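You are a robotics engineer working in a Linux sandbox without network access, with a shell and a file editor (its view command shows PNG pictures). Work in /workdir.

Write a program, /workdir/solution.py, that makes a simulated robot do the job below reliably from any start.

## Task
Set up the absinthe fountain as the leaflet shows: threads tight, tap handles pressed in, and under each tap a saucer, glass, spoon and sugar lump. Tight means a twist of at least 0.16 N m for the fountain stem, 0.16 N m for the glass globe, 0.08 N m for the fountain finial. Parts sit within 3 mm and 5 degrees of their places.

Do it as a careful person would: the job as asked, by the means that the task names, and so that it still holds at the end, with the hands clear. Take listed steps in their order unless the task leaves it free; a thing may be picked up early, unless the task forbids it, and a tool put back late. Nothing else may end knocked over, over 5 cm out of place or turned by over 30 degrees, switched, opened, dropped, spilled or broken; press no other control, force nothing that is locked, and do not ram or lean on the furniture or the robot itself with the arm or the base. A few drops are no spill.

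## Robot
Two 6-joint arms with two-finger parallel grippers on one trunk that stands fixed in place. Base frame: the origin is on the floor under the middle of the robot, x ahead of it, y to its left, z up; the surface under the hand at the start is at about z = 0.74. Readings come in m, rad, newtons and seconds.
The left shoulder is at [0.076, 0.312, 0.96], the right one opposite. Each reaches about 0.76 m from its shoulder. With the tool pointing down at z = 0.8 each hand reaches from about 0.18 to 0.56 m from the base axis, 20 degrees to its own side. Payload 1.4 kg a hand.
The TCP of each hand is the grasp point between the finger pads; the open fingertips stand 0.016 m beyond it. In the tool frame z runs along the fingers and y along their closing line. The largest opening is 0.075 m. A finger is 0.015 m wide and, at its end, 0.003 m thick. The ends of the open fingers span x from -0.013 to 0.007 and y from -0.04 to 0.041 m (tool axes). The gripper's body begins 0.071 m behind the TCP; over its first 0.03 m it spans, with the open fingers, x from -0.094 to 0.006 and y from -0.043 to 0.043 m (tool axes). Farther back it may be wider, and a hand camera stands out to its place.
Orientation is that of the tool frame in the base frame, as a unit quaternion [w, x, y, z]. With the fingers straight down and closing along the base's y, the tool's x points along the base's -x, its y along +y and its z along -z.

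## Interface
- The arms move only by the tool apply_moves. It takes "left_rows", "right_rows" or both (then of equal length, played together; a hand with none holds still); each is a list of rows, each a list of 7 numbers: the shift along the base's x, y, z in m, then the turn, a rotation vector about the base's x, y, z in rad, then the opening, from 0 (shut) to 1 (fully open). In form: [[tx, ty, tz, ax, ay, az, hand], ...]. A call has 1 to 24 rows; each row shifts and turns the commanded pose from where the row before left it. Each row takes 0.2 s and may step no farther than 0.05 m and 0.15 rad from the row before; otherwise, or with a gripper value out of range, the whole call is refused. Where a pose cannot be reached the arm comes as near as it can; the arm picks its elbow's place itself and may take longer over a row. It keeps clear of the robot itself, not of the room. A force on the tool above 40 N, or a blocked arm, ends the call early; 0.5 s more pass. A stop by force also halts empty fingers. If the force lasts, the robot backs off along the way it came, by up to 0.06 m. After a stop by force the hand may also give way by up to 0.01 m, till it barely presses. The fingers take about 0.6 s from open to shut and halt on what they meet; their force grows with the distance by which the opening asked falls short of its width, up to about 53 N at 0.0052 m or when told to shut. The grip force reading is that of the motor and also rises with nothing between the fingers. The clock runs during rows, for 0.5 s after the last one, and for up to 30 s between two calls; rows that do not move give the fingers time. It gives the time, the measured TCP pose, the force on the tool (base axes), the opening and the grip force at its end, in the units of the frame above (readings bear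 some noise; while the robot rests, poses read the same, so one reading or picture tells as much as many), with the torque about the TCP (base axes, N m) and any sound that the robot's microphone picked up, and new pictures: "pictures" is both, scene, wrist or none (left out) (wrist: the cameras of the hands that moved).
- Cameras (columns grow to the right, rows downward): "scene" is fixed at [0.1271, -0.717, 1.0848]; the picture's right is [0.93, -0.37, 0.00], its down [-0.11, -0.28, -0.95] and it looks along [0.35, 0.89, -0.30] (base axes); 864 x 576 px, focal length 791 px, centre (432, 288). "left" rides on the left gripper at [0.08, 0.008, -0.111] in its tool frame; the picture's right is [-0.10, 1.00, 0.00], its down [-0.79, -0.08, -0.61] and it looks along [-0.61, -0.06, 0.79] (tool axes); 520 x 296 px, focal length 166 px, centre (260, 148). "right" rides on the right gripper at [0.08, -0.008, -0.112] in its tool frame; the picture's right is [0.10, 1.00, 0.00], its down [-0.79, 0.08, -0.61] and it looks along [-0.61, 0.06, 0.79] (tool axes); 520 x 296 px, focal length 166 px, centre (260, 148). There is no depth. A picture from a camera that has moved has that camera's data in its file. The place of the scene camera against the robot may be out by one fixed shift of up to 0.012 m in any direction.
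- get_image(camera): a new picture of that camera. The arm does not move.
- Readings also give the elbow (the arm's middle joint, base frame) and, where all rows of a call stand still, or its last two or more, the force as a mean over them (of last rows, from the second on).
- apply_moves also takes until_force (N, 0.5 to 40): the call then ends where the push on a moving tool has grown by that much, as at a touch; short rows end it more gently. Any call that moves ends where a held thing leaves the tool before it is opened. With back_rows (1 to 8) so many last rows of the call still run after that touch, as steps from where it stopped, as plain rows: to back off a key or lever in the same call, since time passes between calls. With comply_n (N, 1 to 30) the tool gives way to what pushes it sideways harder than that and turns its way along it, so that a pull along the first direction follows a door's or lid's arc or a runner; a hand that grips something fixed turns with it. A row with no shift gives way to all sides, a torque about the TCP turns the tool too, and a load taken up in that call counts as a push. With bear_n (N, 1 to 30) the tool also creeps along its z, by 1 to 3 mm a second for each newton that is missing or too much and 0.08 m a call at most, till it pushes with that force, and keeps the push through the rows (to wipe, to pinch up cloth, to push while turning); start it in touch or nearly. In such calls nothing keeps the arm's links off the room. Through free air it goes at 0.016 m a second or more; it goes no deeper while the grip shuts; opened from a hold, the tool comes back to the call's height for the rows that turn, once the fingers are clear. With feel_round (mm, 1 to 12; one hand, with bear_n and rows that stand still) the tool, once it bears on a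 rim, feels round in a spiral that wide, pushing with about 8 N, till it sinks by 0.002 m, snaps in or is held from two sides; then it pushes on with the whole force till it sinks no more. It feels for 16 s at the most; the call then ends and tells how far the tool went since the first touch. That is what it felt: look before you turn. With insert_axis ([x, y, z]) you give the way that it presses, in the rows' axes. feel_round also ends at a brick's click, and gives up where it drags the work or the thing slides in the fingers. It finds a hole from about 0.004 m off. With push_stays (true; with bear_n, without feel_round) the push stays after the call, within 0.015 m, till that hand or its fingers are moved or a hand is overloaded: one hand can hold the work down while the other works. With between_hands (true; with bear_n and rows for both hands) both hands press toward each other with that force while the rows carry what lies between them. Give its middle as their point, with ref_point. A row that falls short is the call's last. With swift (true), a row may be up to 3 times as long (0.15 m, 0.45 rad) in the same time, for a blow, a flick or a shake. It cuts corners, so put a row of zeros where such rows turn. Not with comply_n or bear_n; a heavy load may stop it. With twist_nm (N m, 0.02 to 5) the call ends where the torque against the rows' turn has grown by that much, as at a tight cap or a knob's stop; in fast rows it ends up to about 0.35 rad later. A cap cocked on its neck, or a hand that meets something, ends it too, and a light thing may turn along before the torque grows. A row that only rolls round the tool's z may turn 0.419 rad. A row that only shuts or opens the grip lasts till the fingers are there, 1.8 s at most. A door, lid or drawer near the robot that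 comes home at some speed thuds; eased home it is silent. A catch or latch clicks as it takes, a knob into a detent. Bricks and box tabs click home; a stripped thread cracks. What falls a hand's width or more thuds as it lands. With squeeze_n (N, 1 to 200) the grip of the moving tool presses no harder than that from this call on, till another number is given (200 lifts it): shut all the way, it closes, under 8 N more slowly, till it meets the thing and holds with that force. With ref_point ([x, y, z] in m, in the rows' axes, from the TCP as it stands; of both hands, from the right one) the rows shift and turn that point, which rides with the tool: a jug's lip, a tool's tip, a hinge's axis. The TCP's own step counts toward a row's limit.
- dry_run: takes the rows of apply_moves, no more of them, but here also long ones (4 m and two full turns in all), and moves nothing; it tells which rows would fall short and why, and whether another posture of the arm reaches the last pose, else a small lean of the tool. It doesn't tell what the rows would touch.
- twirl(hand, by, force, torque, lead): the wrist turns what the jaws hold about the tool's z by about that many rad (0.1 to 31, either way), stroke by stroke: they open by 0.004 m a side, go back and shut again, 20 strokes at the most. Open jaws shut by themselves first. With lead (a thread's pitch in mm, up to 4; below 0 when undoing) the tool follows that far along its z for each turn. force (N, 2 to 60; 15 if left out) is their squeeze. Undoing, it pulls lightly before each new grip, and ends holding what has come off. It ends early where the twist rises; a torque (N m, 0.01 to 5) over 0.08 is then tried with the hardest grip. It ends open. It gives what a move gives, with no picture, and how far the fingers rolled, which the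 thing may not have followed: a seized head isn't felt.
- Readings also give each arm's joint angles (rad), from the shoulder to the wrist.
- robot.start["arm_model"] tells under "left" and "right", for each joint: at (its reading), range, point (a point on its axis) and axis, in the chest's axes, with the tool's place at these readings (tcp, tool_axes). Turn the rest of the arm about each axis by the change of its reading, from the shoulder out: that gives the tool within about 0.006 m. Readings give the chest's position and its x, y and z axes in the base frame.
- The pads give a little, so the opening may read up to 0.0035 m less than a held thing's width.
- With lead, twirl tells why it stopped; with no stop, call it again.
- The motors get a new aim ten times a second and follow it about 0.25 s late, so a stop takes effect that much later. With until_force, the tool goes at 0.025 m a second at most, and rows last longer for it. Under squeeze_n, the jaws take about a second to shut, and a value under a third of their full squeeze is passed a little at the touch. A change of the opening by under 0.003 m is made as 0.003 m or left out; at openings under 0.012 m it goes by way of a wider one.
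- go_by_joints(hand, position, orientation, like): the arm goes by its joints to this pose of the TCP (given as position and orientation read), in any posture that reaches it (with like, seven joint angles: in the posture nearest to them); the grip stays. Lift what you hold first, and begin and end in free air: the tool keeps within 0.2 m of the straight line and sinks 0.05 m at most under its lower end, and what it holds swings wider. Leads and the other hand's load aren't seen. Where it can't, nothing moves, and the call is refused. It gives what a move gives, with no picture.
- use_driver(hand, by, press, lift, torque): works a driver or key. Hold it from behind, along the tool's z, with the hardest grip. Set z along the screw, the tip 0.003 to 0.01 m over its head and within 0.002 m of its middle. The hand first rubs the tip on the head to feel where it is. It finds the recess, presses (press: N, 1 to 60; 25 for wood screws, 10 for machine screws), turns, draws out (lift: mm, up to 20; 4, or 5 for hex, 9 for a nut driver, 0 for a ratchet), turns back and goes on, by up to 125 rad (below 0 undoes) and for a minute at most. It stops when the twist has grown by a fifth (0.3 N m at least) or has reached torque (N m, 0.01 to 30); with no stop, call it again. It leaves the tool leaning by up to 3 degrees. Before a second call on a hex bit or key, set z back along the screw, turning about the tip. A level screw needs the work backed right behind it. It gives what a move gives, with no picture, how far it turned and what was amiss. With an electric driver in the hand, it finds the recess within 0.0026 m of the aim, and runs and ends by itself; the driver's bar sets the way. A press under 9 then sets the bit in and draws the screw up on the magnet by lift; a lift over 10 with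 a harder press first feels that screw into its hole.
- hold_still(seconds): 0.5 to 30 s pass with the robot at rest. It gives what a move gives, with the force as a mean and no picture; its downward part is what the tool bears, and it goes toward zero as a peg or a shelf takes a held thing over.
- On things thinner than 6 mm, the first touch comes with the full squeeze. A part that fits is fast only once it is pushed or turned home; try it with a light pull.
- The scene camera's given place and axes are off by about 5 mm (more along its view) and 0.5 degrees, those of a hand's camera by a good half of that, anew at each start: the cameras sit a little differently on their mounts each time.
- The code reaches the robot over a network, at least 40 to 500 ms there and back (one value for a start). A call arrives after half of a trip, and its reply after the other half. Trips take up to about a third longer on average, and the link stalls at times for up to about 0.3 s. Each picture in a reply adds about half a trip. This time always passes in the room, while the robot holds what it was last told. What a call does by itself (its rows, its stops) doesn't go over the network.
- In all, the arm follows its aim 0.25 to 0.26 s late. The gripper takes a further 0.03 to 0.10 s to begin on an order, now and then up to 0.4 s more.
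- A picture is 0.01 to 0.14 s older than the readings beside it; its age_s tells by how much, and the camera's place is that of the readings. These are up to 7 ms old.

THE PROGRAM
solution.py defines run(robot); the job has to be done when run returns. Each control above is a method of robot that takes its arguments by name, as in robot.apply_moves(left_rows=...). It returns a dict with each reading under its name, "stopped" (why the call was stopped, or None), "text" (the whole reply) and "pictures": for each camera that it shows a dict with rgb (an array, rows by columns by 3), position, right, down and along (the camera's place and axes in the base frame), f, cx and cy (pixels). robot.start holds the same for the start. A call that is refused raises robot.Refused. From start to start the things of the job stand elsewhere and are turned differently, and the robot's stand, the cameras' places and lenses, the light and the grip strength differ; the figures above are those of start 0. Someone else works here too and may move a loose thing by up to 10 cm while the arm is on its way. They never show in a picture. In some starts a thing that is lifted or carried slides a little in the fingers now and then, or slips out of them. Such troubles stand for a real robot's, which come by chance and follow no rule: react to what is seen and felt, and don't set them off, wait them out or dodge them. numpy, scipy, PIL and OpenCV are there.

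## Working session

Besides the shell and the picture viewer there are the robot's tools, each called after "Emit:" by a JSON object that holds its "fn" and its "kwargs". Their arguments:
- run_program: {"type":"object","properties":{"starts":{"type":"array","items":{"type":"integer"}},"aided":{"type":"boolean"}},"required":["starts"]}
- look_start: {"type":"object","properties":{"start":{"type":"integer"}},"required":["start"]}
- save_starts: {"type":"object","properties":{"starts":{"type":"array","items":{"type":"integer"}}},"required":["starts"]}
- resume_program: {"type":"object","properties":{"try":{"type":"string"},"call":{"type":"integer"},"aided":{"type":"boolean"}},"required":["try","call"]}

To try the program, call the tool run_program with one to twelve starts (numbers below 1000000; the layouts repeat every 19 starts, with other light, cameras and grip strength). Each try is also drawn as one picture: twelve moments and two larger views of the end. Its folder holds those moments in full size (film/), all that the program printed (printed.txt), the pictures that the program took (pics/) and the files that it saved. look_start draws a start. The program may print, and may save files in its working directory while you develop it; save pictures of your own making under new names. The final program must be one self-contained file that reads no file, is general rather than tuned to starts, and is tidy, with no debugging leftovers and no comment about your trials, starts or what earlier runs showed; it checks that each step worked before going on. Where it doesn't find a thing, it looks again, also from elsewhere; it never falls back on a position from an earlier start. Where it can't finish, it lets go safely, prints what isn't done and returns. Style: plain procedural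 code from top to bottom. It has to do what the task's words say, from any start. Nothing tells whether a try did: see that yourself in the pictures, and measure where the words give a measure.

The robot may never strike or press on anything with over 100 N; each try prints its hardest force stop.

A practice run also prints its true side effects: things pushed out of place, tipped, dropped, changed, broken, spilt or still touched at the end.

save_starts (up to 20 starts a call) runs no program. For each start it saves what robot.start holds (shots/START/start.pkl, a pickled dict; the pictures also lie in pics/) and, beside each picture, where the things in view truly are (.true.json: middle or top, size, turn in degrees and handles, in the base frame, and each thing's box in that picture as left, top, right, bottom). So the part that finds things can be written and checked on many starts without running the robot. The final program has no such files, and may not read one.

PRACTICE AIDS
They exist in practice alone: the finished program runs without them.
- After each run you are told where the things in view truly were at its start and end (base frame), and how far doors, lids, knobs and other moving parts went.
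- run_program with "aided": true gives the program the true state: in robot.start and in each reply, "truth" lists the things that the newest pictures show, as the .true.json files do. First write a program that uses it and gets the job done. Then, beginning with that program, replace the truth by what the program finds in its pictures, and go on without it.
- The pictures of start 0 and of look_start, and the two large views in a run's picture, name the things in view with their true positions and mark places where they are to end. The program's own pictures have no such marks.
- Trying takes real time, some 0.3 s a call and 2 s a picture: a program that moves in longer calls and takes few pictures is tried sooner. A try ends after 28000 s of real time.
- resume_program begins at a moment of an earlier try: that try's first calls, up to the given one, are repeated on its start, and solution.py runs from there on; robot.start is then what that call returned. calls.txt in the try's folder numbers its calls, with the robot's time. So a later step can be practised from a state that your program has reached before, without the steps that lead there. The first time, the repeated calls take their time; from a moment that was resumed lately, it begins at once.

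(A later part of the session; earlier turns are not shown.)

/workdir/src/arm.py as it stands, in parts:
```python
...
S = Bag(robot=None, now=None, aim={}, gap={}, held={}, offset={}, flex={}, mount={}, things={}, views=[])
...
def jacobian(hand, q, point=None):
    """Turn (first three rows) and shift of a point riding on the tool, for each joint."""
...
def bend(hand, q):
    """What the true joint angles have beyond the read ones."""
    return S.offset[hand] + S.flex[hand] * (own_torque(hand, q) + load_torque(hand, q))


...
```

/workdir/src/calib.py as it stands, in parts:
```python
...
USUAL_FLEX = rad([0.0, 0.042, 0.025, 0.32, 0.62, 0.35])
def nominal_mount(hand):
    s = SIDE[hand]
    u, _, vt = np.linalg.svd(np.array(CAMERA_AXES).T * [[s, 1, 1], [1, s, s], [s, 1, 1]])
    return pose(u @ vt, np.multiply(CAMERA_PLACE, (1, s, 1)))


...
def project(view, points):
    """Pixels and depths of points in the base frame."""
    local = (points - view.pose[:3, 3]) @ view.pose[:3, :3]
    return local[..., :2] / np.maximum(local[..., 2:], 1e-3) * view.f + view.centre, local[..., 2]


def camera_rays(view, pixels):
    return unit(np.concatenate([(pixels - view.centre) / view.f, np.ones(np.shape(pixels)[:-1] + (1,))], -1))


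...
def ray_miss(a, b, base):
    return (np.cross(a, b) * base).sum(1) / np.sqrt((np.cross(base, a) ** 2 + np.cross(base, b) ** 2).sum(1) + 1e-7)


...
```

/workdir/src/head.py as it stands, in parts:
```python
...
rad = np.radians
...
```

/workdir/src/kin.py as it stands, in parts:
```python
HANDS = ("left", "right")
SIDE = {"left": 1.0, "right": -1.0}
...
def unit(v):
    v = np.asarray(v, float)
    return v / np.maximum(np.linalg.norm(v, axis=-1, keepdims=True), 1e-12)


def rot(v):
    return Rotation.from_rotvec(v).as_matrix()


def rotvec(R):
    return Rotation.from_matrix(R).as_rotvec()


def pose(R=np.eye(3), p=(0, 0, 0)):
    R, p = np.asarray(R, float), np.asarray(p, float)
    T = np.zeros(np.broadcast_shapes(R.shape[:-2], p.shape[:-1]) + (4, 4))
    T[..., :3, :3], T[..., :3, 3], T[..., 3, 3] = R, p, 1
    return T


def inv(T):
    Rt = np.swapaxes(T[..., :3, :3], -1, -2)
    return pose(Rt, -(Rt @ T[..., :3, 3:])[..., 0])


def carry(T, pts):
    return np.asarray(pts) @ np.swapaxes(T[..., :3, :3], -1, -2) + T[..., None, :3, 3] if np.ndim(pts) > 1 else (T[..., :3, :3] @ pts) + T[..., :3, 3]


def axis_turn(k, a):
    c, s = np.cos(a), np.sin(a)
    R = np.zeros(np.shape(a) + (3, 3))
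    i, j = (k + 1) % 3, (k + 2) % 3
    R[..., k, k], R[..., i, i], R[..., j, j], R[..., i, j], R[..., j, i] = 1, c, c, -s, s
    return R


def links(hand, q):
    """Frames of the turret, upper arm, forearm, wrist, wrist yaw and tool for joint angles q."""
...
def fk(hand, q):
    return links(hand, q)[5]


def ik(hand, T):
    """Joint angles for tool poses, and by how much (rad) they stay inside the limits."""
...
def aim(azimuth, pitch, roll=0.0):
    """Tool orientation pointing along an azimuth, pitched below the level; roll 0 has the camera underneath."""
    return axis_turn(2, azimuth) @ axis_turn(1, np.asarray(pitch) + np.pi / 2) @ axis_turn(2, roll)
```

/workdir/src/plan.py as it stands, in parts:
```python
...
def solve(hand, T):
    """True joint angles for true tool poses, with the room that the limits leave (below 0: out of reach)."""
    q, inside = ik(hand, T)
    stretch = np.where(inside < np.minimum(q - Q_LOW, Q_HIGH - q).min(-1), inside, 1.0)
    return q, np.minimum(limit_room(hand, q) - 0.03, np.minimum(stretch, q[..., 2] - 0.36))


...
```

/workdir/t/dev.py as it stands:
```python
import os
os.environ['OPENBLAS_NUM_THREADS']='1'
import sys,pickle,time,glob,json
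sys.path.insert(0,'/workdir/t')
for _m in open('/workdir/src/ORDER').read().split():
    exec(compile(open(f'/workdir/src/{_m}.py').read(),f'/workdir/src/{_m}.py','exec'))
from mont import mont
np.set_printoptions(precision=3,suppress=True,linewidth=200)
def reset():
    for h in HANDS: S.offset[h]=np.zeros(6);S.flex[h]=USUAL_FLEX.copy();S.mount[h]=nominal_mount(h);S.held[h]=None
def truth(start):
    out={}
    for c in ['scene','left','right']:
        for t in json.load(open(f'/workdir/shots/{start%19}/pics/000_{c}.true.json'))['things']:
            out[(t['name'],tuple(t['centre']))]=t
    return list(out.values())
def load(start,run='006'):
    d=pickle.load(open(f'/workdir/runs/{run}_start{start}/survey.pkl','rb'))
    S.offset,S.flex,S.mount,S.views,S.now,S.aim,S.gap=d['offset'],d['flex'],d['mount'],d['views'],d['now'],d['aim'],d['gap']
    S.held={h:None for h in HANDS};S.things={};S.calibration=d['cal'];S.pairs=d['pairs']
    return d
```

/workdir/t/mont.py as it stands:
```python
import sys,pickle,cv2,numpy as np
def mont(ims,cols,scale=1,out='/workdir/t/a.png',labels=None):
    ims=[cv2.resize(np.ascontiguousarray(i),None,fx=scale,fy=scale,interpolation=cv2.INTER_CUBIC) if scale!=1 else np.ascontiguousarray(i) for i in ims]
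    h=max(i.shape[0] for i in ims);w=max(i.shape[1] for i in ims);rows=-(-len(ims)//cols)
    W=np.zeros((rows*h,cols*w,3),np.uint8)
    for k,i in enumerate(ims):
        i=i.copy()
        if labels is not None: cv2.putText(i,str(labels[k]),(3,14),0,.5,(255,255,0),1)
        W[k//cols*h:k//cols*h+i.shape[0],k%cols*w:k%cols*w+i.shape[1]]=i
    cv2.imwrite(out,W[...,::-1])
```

View /workdir/t/a.png

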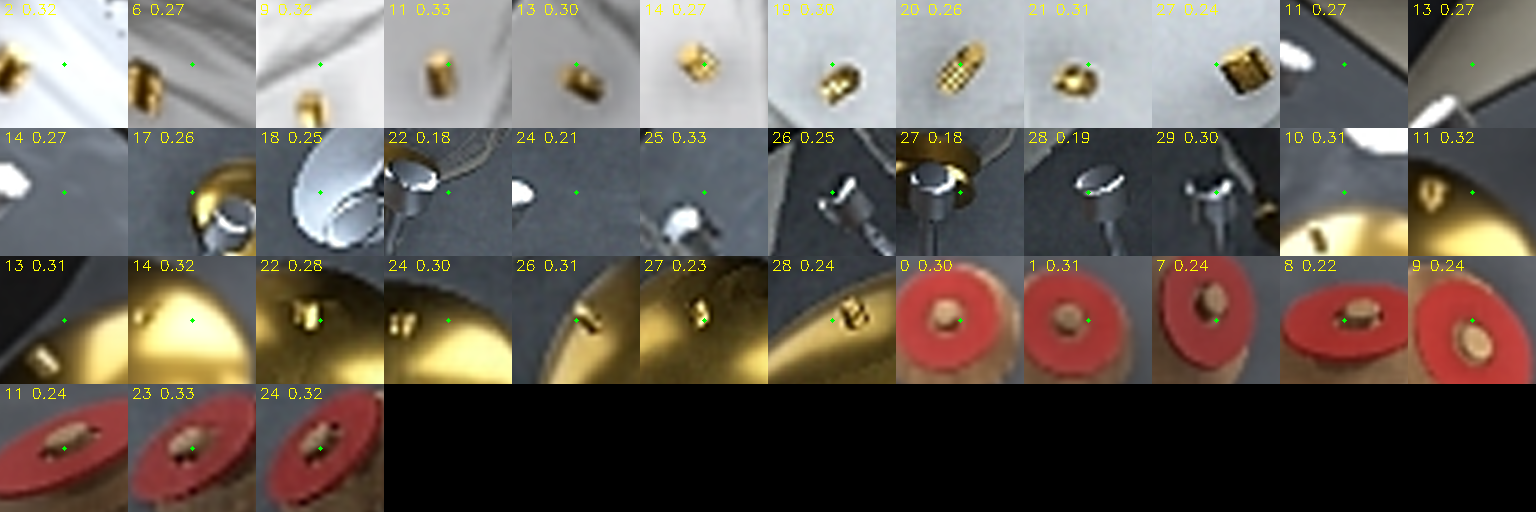

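```bash
cd /workdir; cat > t/v3.py <<'EOF'
exec(open('/workdir/t/dev.py').read())
d=load(0)
sc=np.r_[[57.3]*15,[1000]*3];print(S.calibration.x[:36].reshape(2,18)*sc);print(np.sqrt(np.diag(S.calibration.doubt)).reshape(2,18)*sc)
T={t['name']:t for t in truth(0)}
def tri(name,obs):
    t=T[name];p=np.array(t['centre'],float);p[2]=t['foot_top_z'][1]
    A=0;b=0;R=[]
    for k,x,y in obs:
        v=S.views[k];u,dd=project(v,p);sc=dd/v.f/0.0003
        px=u-(np.array([x%128,y%128])-64)/sc
        r=v.pose[:3,:3]@camera_rays(v,px);P=np.eye(3)-np.outer(r,r);A=A+P;b=b+P@v.pose[:3,3];R.append((P,v.pose[:3,3]))
    x=np.linalg.solve(A,b);print(name,x,(x-p)*1000,[round(np.linalg.norm(P@(x-c))*1000,1) for P,c in R])
tri('marble plinth',[(2,8,72),(6,143,85),(9,312,108),(11,441,75),(13,582,81),(14,698,62),(19,841,85),(20,961,69),(21,1076,80),(27,1246,69)])
tri('ice guard',[(17,235,213),(22,412,178),(25,683,218),(26,838,193),(27,932,182),(28,1100,181),(29,1209,186)])
tri('fountain lid',[(10,1318,238),(11,1432,193),(13,42,360),(22,306,316),(24,402,325),(26,585,319),(27,700,315),(28,853,315)])
tri('rubber washer',[(0,944,315),(1,1066,319),(7,1212,298),(8,1362,310),(9,1474,343),(11,69,433),(23,185,438),(24,317,436)])
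print(S.now['chest position'],S.now['chest axes'])
EOF
python3 t/v3.py; cat runs/006_start0/printed.txt | head -30
```

```text
[[-0.999 -0.212  0.049 -1.867  0.173  2.125  0.     0.001  0.     0.017  0.045 -0.001 -0.147 -0.206 -0.224  1.363  1.814 -4.239]
 [-0.064 -0.043  0.118 -4.055 -1.976  1.04   0.    -0.002  0.     0.007  0.097  0.005  0.145 -0.005  0.009 -0.011  1.05  -3.003]]
[[0.08  0.113 0.136 0.124 0.046 0.295 0.    0.006 0.005 0.049 0.101 0.07  0.046 0.183 0.232 0.686 0.334 0.348]
 [0.056 0.149 0.152 0.127 0.059 0.3   0.    0.007 0.005 0.051 0.111 0.07  0.051 0.181 0.233 0.705 0.386 0.466]]
marble plinth [0.488 0.245 0.761] [  6.744   6.342 -11.678] [np.float64(0.5), np.float64(0.3), np.float64(0.4), np.float64(0.6), np.float64(0.4), np.float64(0.5), np.float64(0.9), np.float64(1.0), np.float64(0.4), np.float64(0.1)]
ice guard [ 0.498 -0.127  0.846] [12.087  5.66  -6.92 ] [np.float64(1.6), np.float64(0.5), np.float64(1.9), np.float64(1.3), np.float64(1.2), np.float64(0.3), np.float64(0.8)]
fountain lid [ 0.511 -0.017  0.767] [  9.847   6.85  -10.459] [np.float64(1.0), np.float64(0.2), np.float64(0.5), np.float64(0.8), np.float64(1.3), np.float64(0.7), np.float64(1.2), np.float64(0.1)]
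rubber washer [0.361 0.451 0.758] [ 3.072  5.361 -0.814] [np.float64(1.1), np.float64(1.2), np.float64(0.5), np.float64(0.2), np.float64(0.5), np.float64(1.4), np.float64(0.8), np.float64(0.4)]
[0.0002, -0.0003, 0.96] [[1.0, 0.0, 0.0], [0.0, 1.0, 0.0], [0.0, 0.0, 1.0]]
cpu 2.7501304409999996 137.2 6085
[[-0.999 -0.212  0.049 -1.867  0.173  2.125  0.     0.001  0.     0.017  0.045 -0.001 -0.147 -0.206 -0.224  1.363  1.814 -4.239]
 [-0.064 -0.043  0.118 -4.055 -1.976  1.04   0.    -0.002  0.     0.007  0.097  0.005  0.145 -0.005  0.009 -0.011  1.05  -3.003]]
[[0.08  0.113 0.136 0.124 0.046 0.295 0.    0.006 0.005 0.049 0.101 0.07  0.046 0.183 0.232 0.686 0.334 0.348]
 [0.056 0.149 0.152 0.127 0.059 0.3   0.    0.007 0.005 0.051 0.111 0.07  0.051 0.181 0.233 0.705 0.386 0.466]]
```

```bash
cd /workdir; cat > t/v4.py <<'EOF'
exec(open('/workdir/t/dev.py').read())
def cloud():
    P=S.pairs;V=S.views
    first=np.cumsum([0]+[len(v.spots) for v in V]);spots=np.concatenate([v.spots for v in V]);T=np.array([v.pose for v in V])
    a=np.einsum('nij,nj->ni',T[P[:,0],:3,:3],spots[first[P[:,0]]+P[:,1]]);b=np.einsum('nij,nj->ni',T[P[:,2],:3,:3],spots[first[P[:,2]]+P[:,3]])
    ca,cb=T[P[:,0],:3,3],T[P[:,2],:3,3];n=np.cross(a,b);nn=(n*n).sum(1)
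    ta=(np.cross(cb-ca,b)*n).sum(1)/nn;tb=(np.cross(cb-ca,a)*n).sum(1)/nn
    ok=(nn>0.3**2)&(ta>0.05)&(tb>0.05)&(ta<.6)&(tb<.6)
    return ((ca+a*ta[:,None]+cb+b*tb[:,None])/2)[ok],P[ok]
if __name__=='__main__':
  for st in range(12):
    load(st);X,P=cloud()
    t=[t for t in truth(st) if 'plinth' in t['name']]
    if not t: continue
    t=t[0];L=(X-t['centre'])@axis_turn(2,rad(t['yaw']))
    m=(abs(L[:,0])<.17)&(abs(L[:,1])<.055)&(abs(X[:,2]-.76)<.02)
    A=np.c_[np.ones(m.sum()),X[m,:2]-t['centre'][:2]];w=np.ones(m.sum())
    for i in range(20):
        c=np.linalg.lstsq(A*w[:,None],X[m,2]*w,rcond=None)[0];r=X[m,2]-A@c;w=1/np.sqrt(1+(r/.001)**2)
    sc=np.r_[[57.3]*15,[1000]*3];x=S.calibration.x[:36].reshape(2,18)*sc
    print(st,m.sum(),'z %.4f tilt'%c[0],c[1:]*57.3,'mad %.1f'%(1000*np.median(abs(r))),'L',x[0,[0,1,2,15,16,17]].round(1),'R',x[1,[0,1,2,15,16,17]].round(1),S.now['chest position'])
EOF
python3 t/v4.py; python3 - <<'EOF'
import pickle
s=pickle.load(open('/workdir/shots/0/start.pkl','rb'))
print(s.keys());print(s['arm_model']['left'])
EOF
```

```text
0 468 z 0.7544 tilt [-1.073  0.287] mad 1.2 L [-1.  -0.2  0.   1.4  1.8 -4.2] R [-0.1 -0.   0.1 -0.   1.  -3. ] [0.0002, -0.0003, 0.96]
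1 387 z 0.7552 tilt [-1.276  0.07 ] mad 1.0 L [ 2.1 -0.4  0.5  1.7  2.6  0. ] R [-2.   0.6  0.2 -2.7 -1.3 -0.2] [-0.0, -0.0, 0.9601]
2 463 z 0.7589 tilt [-0.256  0.264] mad 1.0 L [-2.8  0.1  0.1  1.6  2.9  1.5] R [ 2.4 -0.3  0.1 -0.1 -0.7  3.1] [0.0001, -0.0003, 0.9599]
3 337 z 0.7578 tilt [-0.617  0.03 ] mad 1.4 L [-0.1 -0.2 -0.  -1.9 -3.2  1.7] R [-0.3 -0.2  0.2  1.1  0.6 -3.6] [0.0, 0.0001, 0.9599]
4 751 z 0.7537 tilt [-1.145  0.294] mad 0.8 L [ 2.6 -0.1 -0.   1.8 -0.5 -4.2] R [-2.8  0.3  0.6  2.2 -3.2  0.3] [0.0, 0.0001, 0.9599]
5 403 z 0.7547 tilt [-1.438 -0.109] mad 1.2 L [-1.2  0.1 -0.  -1.2  0.3  5.4] R [ 0.4  0.1 -0.  -0.9 -0.6 -8.1] [0.0, 0.0001, 0.9601]
6 559 z 0.7564 tilt [-0.365  0.212] mad 1.3 L [ 1.   0.1  0.   1.4  0.8 -2.5] R [-0.6  0.3 -0.  -3.2  0.4  5.2] [-0.0001, 0.0001, 0.96]
7 658 z 0.7561 tilt [-0.688  0.185] mad 1.1 L [ 1.2 -0.2 -0.  -0.4 -1.5  8.3] R [-1.7  0.1  0.1  1.6  2.8  0.6] [-0.0, -0.0001, 0.9599]
8 438 z 0.7538 tilt [-0.871  0.229] mad 1.3 L [-0.9  0.1  0.3 -1.9  3.9  0.8] R [ 0.5  0.2  0.1 -1.6  2.8  2.3] [0.0001, 0.0, 0.9601]
9 546 z 0.7578 tilt [-0.819 -0.025] mad 1.0 L [-0.5 -0.4  0.4 -1.1 -2.3 -0.6] R [-0.4 -0.   0.2 -3.4  1.7  1.4] [0.0, 0.0, 0.96]
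10 596 z 0.7536 tilt [-0.986  0.217] mad 0.6 L [ 1.2  0.3 -0.  -0.5  0.3  2. ] R [-1.   0.5  0.2 -0.7 -3.  -1.9] [-0.0, 0.0001, 0.9599]
11 438 z 0.7545 tilt [-0.738  0.227] mad 1.3 L [-0.5  0.2 -0.3  0.7  1.8  1.4] R [-0.  -0.2  0.2  0.7  0.1  1.6] [-0.0001, -0.0, 0.9602]
dict_keys(['stopped', 'text', 'clock', 'left_position', 'left_orientation', 'left_force', 'left_moment', 'left_finger_gap', 'left_grip_force', 'left_joint angles', 'left_elbow', 'right_position', 'right_orientation', 'right_force', 'right_moment', 'right_finger_gap', 'right_grip_force', 'right_joint angles', 'right_elbow', 'chest position', 'chest axes', 'pictures', 'arm_model'])
{'at': [-0.61662, 0.07453, 0.0, 1.727, 1.33273, 1.58057, -0.61436], 'range': [[-2.58309, 3.01942], [-1.53589, 2.05949], [0.0, 0.0], [0.03491, 3.05433], [-1.53589, 1.53589], [0.03491, 3.10669], [-2.05949, 2.05949]], 'point': [[0.06, 0.3, -0.0409], [0.0763, 0.3115, 0.0], [0.0763, 0.3115, 0.0], [0.0924, 0.3229, 0.2633], [0.2981, 0.4688, 0.2657], [0.3308, 0.492, 0.192], [0.2986, 0.4696, 0.1564]], 'axis': [[0.0, 0.0, -1.0], [-0.5784, 0.8158, 0.0], [0.0, 0.0, 0.0], [-0.5784, 0.8158, 0.0], [-0.5784, 0.8158, 0.0], [0.8158, 0.5783, 0.0075], [-0.0004, -0.0123, 0.9999]], 'slides': [False, False, False, False, False, False, False], 'tcp': [0.2546, 0.4711, 0.0254], 'tool_axes': [[-1.0, -0.0024, -0.0005], [-0.0024, 0.9999, 0.0123], [0.0004, 0.0123, -0.9999]]}
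```

```bash
cd /workdir; cat t/sfm.py; cat t/an2.py | head -80; cat t/ex3.py | head -60
```

```text
import sys; sys.path.insert(0,'/workdir/src'); sys.path.insert(0,'/workdir/t')
from kin import *
import pickle,cv2,time
from scipy import sparse
from scipy.sparse.linalg import spsolve
from mont import mont
np.set_printoptions(precision=3,suppress=True,linewidth=200)
def tp(r,h): return pose(Rotation.from_quat(r[h+'_orientation'],scalar_first=True).as_matrix(),r[h+'_position'])
def cp(p):
    U,_,V=np.linalg.svd(np.array([p['right'],p['down'],p['along']]).T)
    return pose(U@V,p['position'])
def load(run):
    L=pickle.load(open(f'/workdir/runs/{run}/log.pkl','rb'));V=[]
    for r in L:
        for h in HANDS:
            if h in r['pictures'] and r.get('hand',h)==h:
                p=r['pictures'][h]
                V.append(dict(h=h,rgb=p['rgb'],C=cp(p),T=tp(r,h),q=np.array(r[h+'_joint angles'])[JOINTS],frm=r.get('from'),cmd=r.get('cmd',{}).get(h),truth=r.get('truth')))
    return L,V
F=165.6;PP=np.array([260,148.])-.5
def proj(C,X):
    P=np.einsum('...ji,...j->...i',C[...,:3,:3],X-C[...,:3,3]);return P[...,:2]/P[...,2:]*F+PP,P
def skew(v):
    S=np.zeros(v.shape+(3,));S[...,0,1]=-v[...,2];S[...,0,2]=v[...,1];S[...,1,0]=v[...,2];S[...,1,2]=-v[...,0];S[...,2,0]=-v[...,1];S[...,2,1]=v[...,0];return S
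def triang(Cs,ci,pi,uv,w=None):
    d=unit(np.einsum('nij,nj->ni',Cs[ci,:3,:3],np.c_[(uv-PP)/F,np.ones(len(uv))]))
    M=np.eye(3)-d[:,:,None]*d[:,None]
    if w is not None: M=M*w[:,None,None]
    A=np.zeros((pi.max()+1,3,3));b=np.zeros((pi.max()+1,3))
    np.add.at(A,pi,M);np.add.at(b,pi,np.einsum('nij,nj->ni',M,Cs[ci,:3,3]))
    return np.linalg.solve(A+1e-9*np.eye(3),b[...,None])[...,0],np.linalg.eigvalsh(A)[:,0]
def ba(Cs,C0,X,ci,pi,uv,scales):
    Cs=Cs.copy();X=X.copy();n=len(Cs)
    for sc in scales:
        p,P=proj(Cs[ci],X[pi]);r=p-uv;e=np.linalg.norm(r,axis=1)
        w=1/(1+(e/sc)**2)*(P[:,2]>.03)/.3
        z=np.maximum(P[:,2],.03);Jp=np.zeros((len(r),2,3));Jp[:,0,0]=Jp[:,1,1]=F/z;Jp[:,:,2]=-F*P[:,:2]/z[:,None]**2
        JX=Jp@np.swapaxes(Cs[ci,:3,:3],1,2);Jc=np.concatenate([JX@skew(X[pi]-Cs[ci,:3,3]),-JX],2)
        J=np.concatenate([Jc,JX],2)*w[:,None,None];cols=np.c_[ci[:,None]*6+np.arange(6),6*n+pi[:,None]*3+np.arange(3)]
        J=sparse.csr_matrix((J.ravel(),(np.repeat(np.arange(2*len(r)),9),np.repeat(cols,2,0).ravel())),shape=(2*len(r),6*n+3*len(X)))
        pw=np.r_[np.tile([1/.05]*3+[1/.01]*3,n)**2,np.full(3*len(X),100.)]
        d0=np.r_[np.c_[rotvec(Cs[:,:3,:3]@np.swapaxes(C0[:,:3,:3],1,2)),Cs[:,:3,3]-C0[:,:3,3]].ravel(),np.zeros(3*len(X))]
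        H=(J.T@J+sparse.diags(pw)).tocsr();g=-J.T@(r*w[:,None]).ravel()-pw*d0
        m=6*n;B=np.zeros((len(X),3,3));np.add.at(B,pi,np.swapaxes(JX,1,2)@JX*(w*w)[:,None,None]);B+=100*np.eye(3)
        Bi=sparse.bsr_matrix((np.linalg.inv(B),np.arange(len(X)),np.arange(len(X)+1)));W=H[:m,m:];WB=W@Bi
        S=(H[:m,:m]-WB@W.T).toarray();dc=np.linalg.solve(S,g[:m]-WB@g[m:]);dx=Bi@(g[m:]-W.T@dc)
        dc=dc.reshape(n,6);Cs[:,:3,:3]=rot(dc[:,:3])@Cs[:,:3,:3];Cs[:,:3,3]+=dc[:,3:];X+=dx.reshape(-1,3)
    p,P=proj(Cs[ci],X[pi]);e=np.linalg.norm(p-uv,axis=1)
    return Cs,X,e,np.linalg.inv(S)
if __name__=='__main__':
  for run in sys.argv[1:]:
    L,V=load(run);t=time.time()
    mask=np.full((592,1040),255,np.uint8)
    for poly in ([(205,112),(228,112),(228,195),(292,195),(292,112),(315,112),(395,195),(395,235),(345,296),(175,296),(125,235),(125,195)],):
        cv2.fillPoly(mask,[np.array(poly)*2],0)
    sift=cv2.SIFT_create(1200,contrastThreshold=.015,enable_precise_upscale=True)
    for v in V:
        g=cv2.cvtColor(v['rgb'],cv2.COLOR_RGB2GRAY);g=(255*(g/255.)**.7).astype(np.uint8)
        k,d=sift.detectAndCompute(g,mask[::2,::2].copy());v['uv']=np.array([a.pt for a in k]);d=np.sqrt(d/d.sum(1,keepdims=True));v['d']=d
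    off=np.cumsum([0]+[len(v['uv']) for v in V]);print(off[-1]/len(V))
    K=np.array([[F,0,PP[0]],[0,F,PP[1]],[0,0,1]]);E=[]
    C0=np.array([v['C'] for v in V])
    for i,a in enumerate(V):
        for j,b in enumerate(V[:i]):
            S=a['d']@b['d'].T;m=S.argmax(1);s=np.partition(S,-2,1)[:,-2:]
            ok=((1-s[:,1])<.6*(1-s[:,0]))&(S.argmax(0)[m]==np.arange(len(m)));ia=np.nonzero(ok)[0];ib=m[ia]
            da=unit(np.c_[(a['uv'][ia]-PP)/F,np.ones(len(ia))])@a['C'][:3,:3].T;db=unit(np.c_[(b['uv'][ib]-PP)/F,np.ones(len(ia))])@b['C'][:3,:3].T
            t_=unit(a['C'][:3,3]-b['C'][:3,3]);ok=np.abs(np.cross(da,db)@t_)<.13;ia,ib=ia[ok],ib[ok]
            if len(ia)<15: continue
            Em,inl=cv2.findEssentialMat(a['uv'][ia],b['uv'][ib],K,cv2.RANSAC,.999,.8)
            if inl is None or inl.sum()<14: continue
            inl=inl.ravel()>0;E.append(np.c_[ia[inl]+off[i],ib[inl]+off[j]])
    E=np.concatenate(E);n,lab=sparse.csgraph.connected_components(sparse.coo_matrix((np.ones(len(E)),E.T),shape=(off[-1],)*2),directed=False)
    ci=np.repeat(np.arange(len(V)),np.diff(off));uv=np.concatenate([v['uv'] for v in V])
    cnt=np.bincount(lab);ok=cnt[lab]>=3;ci,uv,pi=ci[ok],uv[ok],np.unique(lab[ok],return_inverse=True)[1]
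    Cs=C0
    for it in range(2):
        X,ev=triang(Cs,ci,pi,uv);ok=(ev[pi]>.01)&(proj(Cs[ci],X[pi])[1][:,2]>.03)
        c2,u2,p2=ci[ok],uv[ok],np.unique(pi[ok],return_inverse=True)[1];X=triang(Cs,c2,p2,u2)[0]
        Cs,X,e,cov=ba(Cs,C0,X,c2,p2,u2,[20,20,10,10,5,5,3,3,2,2,1,1,1,1,.7,.7,.7] if it==0 else [3,2,1,1,.7,.7,.7,.7])
        print(run,len(X),len(e),np.median(e),(e<1).mean(),time.time()-t)
    good=np.bincount(c2[e<1],minlength=len(V));print(good)
    pickle.dump(dict(Cs=Cs,X=X,ci=c2,pi=p2,uv=u2,e=e,good=good,cov=cov),open(f'/workdir/runs/{run}/sfm.pkl','wb'))
from sfm import *
def axes(h,q):
    Ls=links(h,q);s=SIDE[h]
    A=np.stack([-s*Ls[0][...,:3,2],Ls[1][...,:3,1],Ls[2][...,:3,1],Ls[3][...,:3,1],s*Ls[4][...,:3,2],-s*Ls[5][...,:3,2]],-2)
    P=np.stack([Ls[k][...,:3,3] for k in (0,1,2,3,4,4)],-2);return Ls,A,P
def torque(h,q):
    Ls,A,P=axes(h,q);tau=np.zeros(q.shape)
    for k,m,c in [(1,1.47,(0,0,.132)),(2,.98,(.12,0,.054)),(3,.47,(.06,0,0)),(4,.4,(0,0,0)),(5,.7,(-.035,0,-.09))]:
        x=carry(Ls[k],np.array(c,float))
        t=np.einsum('nji,nji->nj',A,np.cross(x[:,None]-P,[0,0,-9.81*m]));t[:,k+1:]=0;tau+=t
    return tau
if __name__=='__main__':
 for run in sys.argv[1:]:
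    L,V=load(run);S=pickle.load(open(f'/workdir/runs/{run}/sfm.pkl','rb'))
    for h in HANDS:
        I=[i for i,v in enumerate(V) if v['h']==h and S['good'][i]>60 and v['frm'] is not None]
        C0=np.array([V[i]['C'] for i in I]);Ct=S['Cs'][I];q=np.array([V[i]['q'] for i in I]);c=C0[:,:3,3]
        frm=np.array([V[i]['frm'] for i in I]);qc=ik(h,np.array([V[i]['cmd'] for i in I]))[0]
        y=np.c_[rotvec(Ct[:,:3,:3]@np.swapaxes(C0[:,:3,:3],1,2)),Ct[:,:3,3]-c]
        Ls,A,P=axes(h,q);tau=torque(h,q)
        Jq=np.swapaxes(np.concatenate([A,np.cross(A,c[:,None]-P)],2),1,2)
        def frame(T):
            a=np.swapaxes(T[:,:3,:3],1,2)
            return np.swapaxes(np.concatenate([np.concatenate([a,np.cross(a,(c-T[:,:3,3])[:,None])],2),np.concatenate([0*a,a],2)],1),1,2)
        base=frame(np.tile(pose(p=(.06,.3*SIDE[h],.9)),(len(c),1,1)));scale=np.c_[0*c,c-c.mean(0)][:,:,None]
        G=dict(gauge=(np.concatenate([base,scale],2),1),cam=(frame(C0),.005),off=(Jq,.05),flex=(Jq*tau[:,None],.02),lash=(Jq*np.tanh(tau/.03)[:,None],.02),dirn=(Jq*np.sign(qc-q)[:,None],.02),gain=(Jq*(q-q.mean(0))[:,None],.02),geo=(np.concatenate([frame(T) for T in Ls[:5]],2),.003))
        W=np.r_[[1/.002]*3,[1/.0007]*3]
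        print(run,h,len(I))
        for names in ['off','off flex','off flex lash','off flex lash dirn','off flex lash dirn gain','off flex lash dirn geo']:
            names=['gauge','cam']+names.split()
            M=np.concatenate([G[n][0] for n in names],2);pr=np.concatenate([np.full(G[n][0].shape[2],G[n][1]) for n in names]);w=np.ones(len(y))
            for it in range(8):
                Mw=(M*W[:,None]*w[:,None,None]).reshape(-1,M.shape[2]);x=np.linalg.solve(Mw.T@Mw+np.diag(pr**-2.),Mw.T@(y*W*w[:,None]).ravel())
                r=y-M@x;w=1/np.sqrt(1+((r*W)**2).mean(1)/4)
            print('  ',names[2:],'deg',1.48*np.degrees(np.median(abs(r[:,:3]),0)),'mm',1480*np.median(abs(r[:,3:]),0))
            if names[-1]=='dirn':
                k=0
                for n in names:
                    d=G[n][0].shape[2];print('        ',n,np.degrees(x[k:k+d]) if n not in('gauge','cam') else x[k:k+d]*1000);k+=d
import os,time,pickle
LOG=[]
def tp(r,h): return pose(Rotation.from_quat(r[h+'_orientation'],scalar_first=True).as_matrix(),r[h+'_position'])
def run(robot):
    np.set_printoptions(precision=1,suppress=True,linewidth=200)
    cmd={h:tp(robot.start,h) for h in HANDS}
    def show(tag,r,h):
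        M=tp(r,h);T=cmd[h]
        print(tag,r['clock'],(M[:3,3]-T[:3,3])*1000,1000*rotvec(M[:3,:3]@T[:3,:3].T),'q',((np.array(r[h+'_joint angles'])[JOINTS]-ik(h,T)[0])*1000).round().astype(int),'F',r[h+'_force'],r.get(h+'_mean force',''),r['stopped'] or '')
    def go(h,T,tag='',g=0.,n=1,still=2,**k):
        q0,_=ik(h,cmd[h]);q1,m=ik(h,T)
        while True:
            Ts=fk(h,q0+np.linspace(0,1,n+1)[:,None]*(q1-q0))
            d=np.diff(Ts[:,:3,3],axis=0);a=rotvec(Ts[1:,:3,:3]@np.swapaxes(Ts[:-1,:3,:3],1,2))
            if np.linalg.norm(d,axis=1).max()<.04 and np.linalg.norm(a,axis=1).max()<.14: break
            n+=1
        rows=np.c_[d,a,np.full(n,g)].tolist()+[[0]*6+[g]]*still
        for i in range(0,len(rows),24):
            r=robot.apply_moves(**{h+'_rows':rows[i:i+24]},pictures='none',**k)
        cmd[h]=T
        if tag: show(tag,r,h)
        return r
    h='left';D=np.radians
    T0=pose(aim(.2,D(50)),(.42,.36,.95))
    go(h,T0,'arrive');show('hold',robot.hold_still(seconds=2),h)
    for ax in (0,1,2):
        for s in [1]*6+[-1]*6:
            go(h,pose(p=np.eye(3)[ax]*s*.001)@cmd[h],f'step{ax}{s:+d}',still=0)
    for n in (2,10,20):
        for k in range(3):
            go(h,pose(p=(.02*k-.02,0,.04))@T0)
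            go(h,pose(p=(0,0,.02))@T0)
            go(h,T0,f'down n{n}',n=n)
    for k in range(3):
        go(h,pose(aim(k*.3-.3,D(70)),(.35,.3,1.0)))
        r=go(h,T0,'far')
        for i in range(4):
            M=tp(r,h);r=go(h,pose(T0[:3,:3]@M[:3,:3].T@cmd[h][:3,:3],cmd[h][:3,3]+T0[:3,3]-M[:3,3]),still=0)
            M=tp(r,h);print('   corr',(M[:3,3]-T0[:3,3])*1000,1000*rotvec(M[:3,:3]@T0[:3,:3].T))
    T1=pose(aim(0,D(85)),(.43,.19,.81))
    go(h,pose(p=(0,0,.1))@T1);go(h,T1,'over')
    for k in range(14):
        r=go(h,pose(p=(0,0,-.004))@cmd[h],'press z=%.4f'%(cmd[h][2,3]-.004))
    go(h,T1,'over')
    for f in (2,4,8):
        r=go(h,pose(p=(0,0,-.06))@T1,'until',n=15,until_force=f);print(r[h+'_position']);show('hold',robot.hold_still(seconds=1),h)
        if f==2: print(r['text'])
        cmd[h]=tp(r,h);go(h,T1,'back')
    r=go(h,pose(p=(0,0,-.02))@T1)
    r=robot.apply_moves(left_rows=[[0]*7]*15,bear_n=6,pictures='none');print(r['text'])
    r=robot.apply_moves(left_rows=[[0]*7]*3,pictures='none');show('after',r,h)
    r=robot.apply_moves(left_rows=[[0,0,.02,0,0,0,0]]*3,pictures='none');print(r[h+'_position'])
```

```bash
cd /workdir; cat > t/c2.py <<'EOF'
exec(open('/workdir/t/dev.py').read())
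def delta(x): return pose(rot(x[:3]),x[3:6])
GROUPS=dict(off=rad([2,.3,.3,3,3,3]),flex=.2*USUAL_FLEX+1e-6,cam=np.r_[[rad(.3)]*3,.003,.003,.005],
  base=np.r_[[rad(.5)]*3,[.005]*3],lens=np.array([.02,.02,.01,.01]),geo=np.tile(np.r_[[rad(.3)]*3,[.002]*3],4),sag=np.array([rad(.1),rad(.1)]),gain=np.full(6,.01))
def model(hand,read,tq,p):
    q=read+p['off']+(USUAL_FLEX+p['flex'])*tq+p['gain']*(read-[0,.5,1.7,.5,1.57,0])
    L=links(hand,q);B=pose(p=(.06,.3*SIDE[hand],.96));T=B@delta(p['base'])@inv(B)@L[0]
    for k in range(1,6):
        T=T@inv(L[k-1])@L[k]
        if k<5: T=T@delta(p['geo'][6*k-6:6*k])
    return T@nominal_mount(hand)@delta(p['cam'])
def fit(use,over={},plane=None):
    V=S.views;P=S.pairs;G={k:(over.get(k,v) if k in use else v*1e-4) for k,v in GROUPS.items()}
    sp=np.concatenate(list(G.values()));n=len(sp);idx=np.cumsum([0]+[len(v) for v in G.values()])
    un=lambda x:{k:x[a:b] for k,a,b in zip(G,idx,idx[1:])}
    first=np.cumsum([0]+[len(v.spots) for v in V]);spots=np.concatenate([v.spots for v in V]);sizes=np.concatenate([v.sizes for v in V])
    hd=np.array([v.hand=='right' for v in V]).astype(int);sh=np.repeat(hd,np.diff(first))
    ia,ib=first[P[:,0]]+P[:,1],first[P[:,2]]+P[:,3];uses=np.bincount(np.r_[ia,ib])
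    noise=(0.25+0.035*(sizes[ia]+sizes[ib]))/V[0].f*np.sqrt(spots[ia,2]*spots[ib,2])
    rd=np.array([v.read for v in V]);tq=np.array([v.torque for v in V])
    spread=np.r_[sp,sp,np.tile(rad([.04,.04,.05,.08,.08,.08]),len(V))]
    x=np.zeros(len(spread));c=S.calibration.x
    for k in (0,1): x[k*n:k*n+18]=c[18*k:18*k+18]
    x[2*n:]=c[36:]
    def poses(x):
        T=np.zeros((len(V),4,4));r=rd+x[2*n:].reshape(-1,6)
        for k,h in enumerate(HANDS): T[hd==k]=model(h,r[hd==k],tq[hd==k],un(x[k*n:k*n+n]))
        return T
    def rays(x):
        l=np.array([un(x[k*n:k*n+n])['lens'] for k in (0,1)])[sh];u=spots[:,:2]/spots[:,2:]
        u=(u+l[:,2:4])*(1+l[:,:1]+l[:,1:2]*(u*u).sum(1,keepdims=True)*.3)
        return unit(np.c_[u,np.ones(len(u))])
    def geom(T,s):
        return np.einsum('nij,nj->ni',T[P[:,0],:3,:3],s[ia]),np.einsum('nij,nj->ni',T[P[:,2],:3,:3],s[ib]),T[P[:,0],:3,3]-T[P[:,2],:3,3]
    for it in range(7):
        T=poses(x);s=rays(x);a,b,base=geom(T,s);miss=ray_miss(a,b,base)
        chain=np.zeros((len(V),6,len(x)))
        for j in list(range(2*n)):
            if spread[j]<1e-5: continue
            e=x.copy();e[j]+=1e-6;T2=poses(e);chain[:,:,j]=np.c_[rotvec(T2[:,:3,:3]@np.swapaxes(T[:,:3,:3],1,2)),T2[:,:3,3]-T[:,:3,3]]*1e6
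        for i,v in enumerate(V): chain[i,:,2*n+6*i:2*n+6*i+6]=jacobian(v.hand,v.q,v.pose[:3,3])
        shifts=np.stack([ray_miss(a,b,base+1e-6*e)-miss for e in np.eye(3)],1)*1e6
        ta=np.stack([ray_miss(a+1e-6*np.cross(e,a),b,base)-miss for e in np.eye(3)],1)*1e6;tb=-ta-np.cross(base,shifts)
        w=1/np.sqrt(1+(miss/noise/1.5)**2)/noise/np.sqrt((uses[ia]+uses[ib])/2)
        cols=np.c_[6*P[:,:1]+np.arange(6),6*P[:,2:3]+np.arange(6)]
        J=sparse.csr_matrix((np.c_[ta,shifts,tb,-shifts].ravel(),cols.ravel(),12*np.arange(len(miss)+1)),shape=(len(miss),6*len(V)))@chain.reshape(6*len(V),-1)
        if 'lens' in use:
            for k in (0,1):
                for j in range(4):
                    jj=k*n+idx[4]+j;e=x.copy();e[jj]+=1e-6;J[:,jj]=(ray_miss(*geom(T,rays(e)))-miss)*1e6
        J*=w[:,None];H=J.T@J+np.diag(spread**-2.);x-=np.linalg.solve(H,J.T@(miss*w)+x/spread**2)
    cost=(np.log(1+(miss/noise/1.5)**2)*2.25/((uses[ia]+uses[ib])/2)).sum()+((x/spread)**2).sum()
    nn=np.cross(a,b);n2=(nn*nn).sum(1);t1=(np.cross(-base,b)*nn).sum(1)/n2;ok=(n2>.09)&(t1>.05)&(t1<.6)
    X=(T[P[:,0],:3,3]+a*t1[:,None])[ok]
    return un(x[:n]),un(x[n:2*n]),cost,X,np.sqrt(np.diag(np.linalg.inv(H))),un
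def plinth(st,X):
    t=[t for t in truth(st) if 'plinth' in t['name']][0];L=(X-t['centre'])@axis_turn(2,rad(t['yaw']))
    m=(abs(L[:,0])<.17)&(abs(L[:,1])<.055)&(abs(X[:,2]-.76)<.02)
    A=np.c_[np.ones(m.sum()),X[m,:2]-t['centre'][:2]];w=np.ones(m.sum())
    for i in range(20):
        c=np.linalg.lstsq(A*w[:,None],X[m,2]*w,rcond=None)[0];r=X[m,2]-A@c;w=1/np.sqrt(1+(r/.001)**2)
    return 'z %.1f tilt %.2f %.2f'%(c[0]*1000-760,*(c[1:]*57.3))
if __name__=='__main__':
  for st in (0,4,10):
    load(st)
    for extra,over in [([],{}),(['lens'],{}),(['base'],{}),(['gain'],{}),(['geo'],{}),([],dict(off=rad([2,2,2,3,3,3]),flex=rad([.01,.2,.2,.5,.5,.5])))]:
        l,r,cost,X,sd,un=fit(['off','flex','cam']+extra,over)
        print(st,extra,list(over),'cost %.0f'%cost,plinth(st,X))
        for e in extra:
            if e!='geo': print('     ',e,l[e]*1000,r[e]*1000)
        if over: print('     ',np.degrees(l['off']),np.degrees(r['off']),np.degrees(l['flex']),np.degrees(r['flex']))
EOF
python3 t/c2.py
```

```text
0 [] [] cost 1020 z -5.5 tilt -1.01 0.28
0 ['lens'] [] cost 1016 z -5.5 tilt -1.04 0.28
      lens [-0.823  0.393  0.782 -1.376] [ 0.993 -1.064 -0.401  0.787]
0 ['base'] [] cost 1003 z -5.0 tilt -0.87 0.29
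      base [-0.102 -2.853  0.879  0.375  0.477  0.824] [-1.405  2.853 -0.194 -0.375 -0.477 -0.824]
0 ['gain'] [] cost 1006 z -5.3 tilt -1.04 0.21
      gain [-0.209  0.604 -1.766 -3.638 -2.13   0.813] [-3.119 -3.671 -2.256 -0.218 -4.513 -0.379]
0 ['geo'] [] cost 980 z -5.5 tilt -1.06 0.20
0 [] ['off', 'flex'] cost 1014 z -5.8 tilt -1.04 0.29
      [-1.003 -0.261 -0.24  -1.86   0.16   2.111] [-0.087 -0.124  0.684 -4.178 -2.003  1.034] [ 0.     0.007  0.058  0.02   0.191 -0.064] [ 0.    -0.002 -0.075  0.073  0.39   0.252]
4 [] [] cost 1196 z -6.5 tilt -1.03 0.28
4 ['lens'] [] cost 1193 z -6.7 tilt -1.03 0.27
      lens [-0.339  0.497  1.467 -0.188] [0.459 0.619 0.79  1.277]
4 ['base'] [] cost 1181 z -6.7 tilt -1.11 0.10
      base [-2.207  2.798 -2.157 -2.489 -0.445  1.684] [-0.87  -2.798 -2.391  2.489  0.445 -1.684]
4 ['gain'] [] cost 1190 z -6.5 tilt -1.06 0.28
      gain [-0.994  0.226 -1.224 -1.73  -1.895  0.811] [-1.19   0.125  1.709  1.591 -0.423  0.159]
4 ['geo'] [] cost 1157 z -6.3 tilt -0.99 0.25
4 [] ['off', 'flex'] cost 1190 z -6.9 tilt -1.05 0.29
      [ 2.609 -0.09  -0.075 -3.899  1.261  0.56 ] [-2.77   0.323  0.535  1.016 -1.525 -2.568] [ 0.     0.006  0.022 -0.001  0.165  0.088] [ 0.    -0.004  0.027 -0.043  0.064 -0.032]
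10 [] [] cost 1015 z -6.3 tilt -0.97 0.22
10 ['lens'] [] cost 1008 z -6.3 tilt -0.98 0.24
      lens [-2.038 -2.001 -0.187 -0.458] [-1.239 -2.646 -0.699  0.674]
10 ['base'] [] cost 1011 z -6.0 tilt -0.93 0.22
      base [ 0.407 -0.567 -1.017 -1.061 -0.239  0.724] [-1.73   0.567 -0.922  1.061  0.239 -0.724]
10 ['gain'] [] cost 1010 z -6.4 tilt -0.96 0.21
      gain [ 0.015 -0.985 -1.799 -2.133 -0.828  0.373] [-1.111 -1.138 -1.165 -1.665 -1.909  0.686]
10 ['geo'] [] cost 971 z -6.6 tilt -1.06 0.13
10 [] ['off', 'flex'] cost 1007 z -7.1 tilt -1.01 0.19
      [ 1.156  0.372 -0.193 -1.41   0.298 -0.141] [-1.068  0.734  0.392  0.955 -0.106 -0.797] [ 0.    -0.002  0.025  0.027  0.101  0.135] [ 0.    -0.003 -0.041  0.057  0.227 -0.05 ]
```

```bash
cd /workdir; grep -A32 -m1 "^over" runs/005_start6/printed.txt | cut -c1-220; cat > t/v5.py <<'EOF'
exec(open('/workdir/t/dev.py').read())
load(6)
for z in (0.775,0.77):
    T=pose(aim(0,rad(85)),(.43,.19,z));q=ik('left',T)[0];Tt=fk('left',q+bend('left',q))
    print(z,carry(Tt,np.array([[0.006,0,0.016],[-0.009,0,0.016],[0,0,0]])))
print([t for t in truth(6) if 'plinth' in t['name']])
EOF
python3 t/v5.py
```

```text
over 127.7 [ 0.6 -1.8  5.4] [-0.1 -6.8  2. ] q [  5 -12  -6   9   3   6] F [-0.3, 0.9, 0.7] [-0.25, 0.09, 0.22] 
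press z=0.8060 129.1 [ 0.4 -1.5  3.8] [ 1.9 -4.8  2.1] q [ 5 -8 -3  7  3  6] F [-0.1, 1.1, 0.5] [-0.68, 0.12, 0.75] 
press z=0.8020 130.6 [ 0.5 -1.3  5. ] [ 1.9 -6.8  2.1] q [  3 -12  -5  10   3   6] F [0.4, 0.1, 0.3] [0.12, -0.26, 0.72] 
press z=0.7980 132.1 [ 0.9 -1.4  4.4] [ 1.9 -4.8  2.1] q [ 3 -9 -6  9  3  6] F [-0.4, -0.4, 0.3] [-0.48, 0.22, 0.3] 
press z=0.7940 133.5 [ 0.8 -1.3  3.2] [ 1.9 -4.8  2.1] q [ 3 -6 -4  5  3  6] F [-0.3, -0.8, 0.5] [-0.2, 0.02, 0.63] 
press z=0.7900 135.0 [ 1.6 -1.1  2.3] [ 1.8 -6.8  4.1] q [ 2 -3 -6  2  3  6] F [-0.2, -0.4, 0.7] [0.03, -0.01, 0.95] 
press z=0.7860 136.4 [ 0.9 -0.8  2.7] [ 1.8 -4.8  4.1] q [ 2 -6 -3  4  3  4] F [-0.5, 0.5, -0.1] [-0.28, -0.45, 0.63] 
press z=0.7820 137.8 [ 0.8 -0.6  2.3] [ 1.8 -4.8  4.1] q [ 2 -5 -1  2  3  4] F [0.4, -0.8, 0.0] [0.3, -0.05, 0.51] 
press z=0.7780 139.2 [ 1.2 -1.3  3. ] [ 1.9 -6.8  2.1] q [ 3 -6 -4  4  3  6] F [-0.3, 0.4, 1.4] [-0.6, 0.04, 0.58] 
press z=0.7740 140.7 [ 1.4 -1.6  3.4] [ 1.9 -4.8  2.1] q [ 3 -6 -7  9  3  6] F [0.3, 0.0, -0.5] [-0.28, -0.18, 0.7] 
press z=0.7700 142.1 [ 1.2 -1.   6.3] [ 1.8 -6.8  4.1] q [  2 -13  -5  14   3   4] F [-0.8, 0.4, 2.6] [-1.12, 0.34, 4.06] 
press z=0.7660 143.6 [ 1.3 -0.8 10. ] [ 1.8 -6.8  4.1] q [  2 -22  -8  23   3   4] F [-1.4, -0.9, 4.3] [-0.94, -0.23, 5.16] 
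press z=0.7620 145.0 [ 1.3 -0.7 13.8] [ 1.8 -6.8  4.1] q [  2 -29 -11  35   3   4] F [-1.3, 0.6, 6.6] [-1.47, 0.03, 7.09] 
press z=0.7580 146.4 [ 1.4 -0.8 17.1] [ 1.8 -6.8  4.1] q [  2 -38 -13  47   3   4] F [-2.0, 0.8, 8.3] [-1.79, 0.06, 9.09] 
press z=0.7540 147.8 [ 1.3 -0.9 20.8] [ 1.8 -4.8  4.1] q [  2 -47 -16  56   3   4] F [-2.2, -0.5, 9.8] [-2.1, 0.23, 10.39] 
over 149.5 [-1.   0.7 -1.4] [3.8 5.2 4.2] q [0 4 1 1 3 3] F [-0.4, 0.2, 0.0] [-0.53, -0.11, -0.79] 
until 151.0 [-0.5 -0.5 54.4] [ 1.9 -2.8  2.1] q [   2 -115  -46  160    3    4] F [0.9, -0.1, -0.6]  stopped in row 4 (left hand): the force on the tool changed by as much as was asked; the commanded pose now lies on the
[0.4295, 0.1895, 0.8044]
hold 152.8 [-1.2  0.1 54.5] [3.9 3.2 2.2] q [   2 -115  -46  165    3    3] F [0.4, 0.1, 0.6] [-0.23, -0.12, -0.21] 
clock: 151.0
left_position: [0.4295, 0.1895, 0.8044]
left_orientation: [0.045, -0.001, 0.999, 0.001]
left_force: [0.9, -0.1, -0.6]
left_moment: [-0.03, 0.02, 0.01]
left_finger_gap: 0.0
left_grip_force: 41.7
left_joint angles: [0.271, 0.674, 0.0, 1.627, 0.756, 1.597, 0.272]
left_elbow: [0.2379, 0.2509, 1.1659]
right_position: [0.3526, -0.1779, 0.959]
right_orientation: [0.001, 0.0, 1.0, 0.003]
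right_force: [0.3, 0.1, -0.5]
right_moment: [0.0, -0.03, -0.02]
right_finger_gap: 0.0749
0.775 [[0.414 0.19  0.755]
 [0.429 0.19  0.756]
 [0.419 0.19  0.772]]
0.77 [[0.414 0.19  0.75 ]
 [0.429 0.19  0.751]
 [0.419 0.19  0.767]]
[{'name': 'marble plinth', 'centre': [0.428, 0.261, 0.756], 'size': [0.35, 0.125, 0.033], 'yaw': -89.0, 'tilt': 0, 'foot_top_z': [0.74, 0.773], 'box': [366, 102, 520, 168]}]
```

```bash
cd /workdir
cat > t/v6.py <<'EOF'
exec(open('/workdir/t/dev.py').read())
ims=[];lab=[]
for st in range(12):
    load(st)
    k=[3,27][st%2] 
    ims.append(S.views[k].rgb[::-1,::-1]);lab.append(f'{st}:{k}')
mont(ims,3,labels=lab)
EOF
python3 t/v6.py
```

```text
(no output)
```

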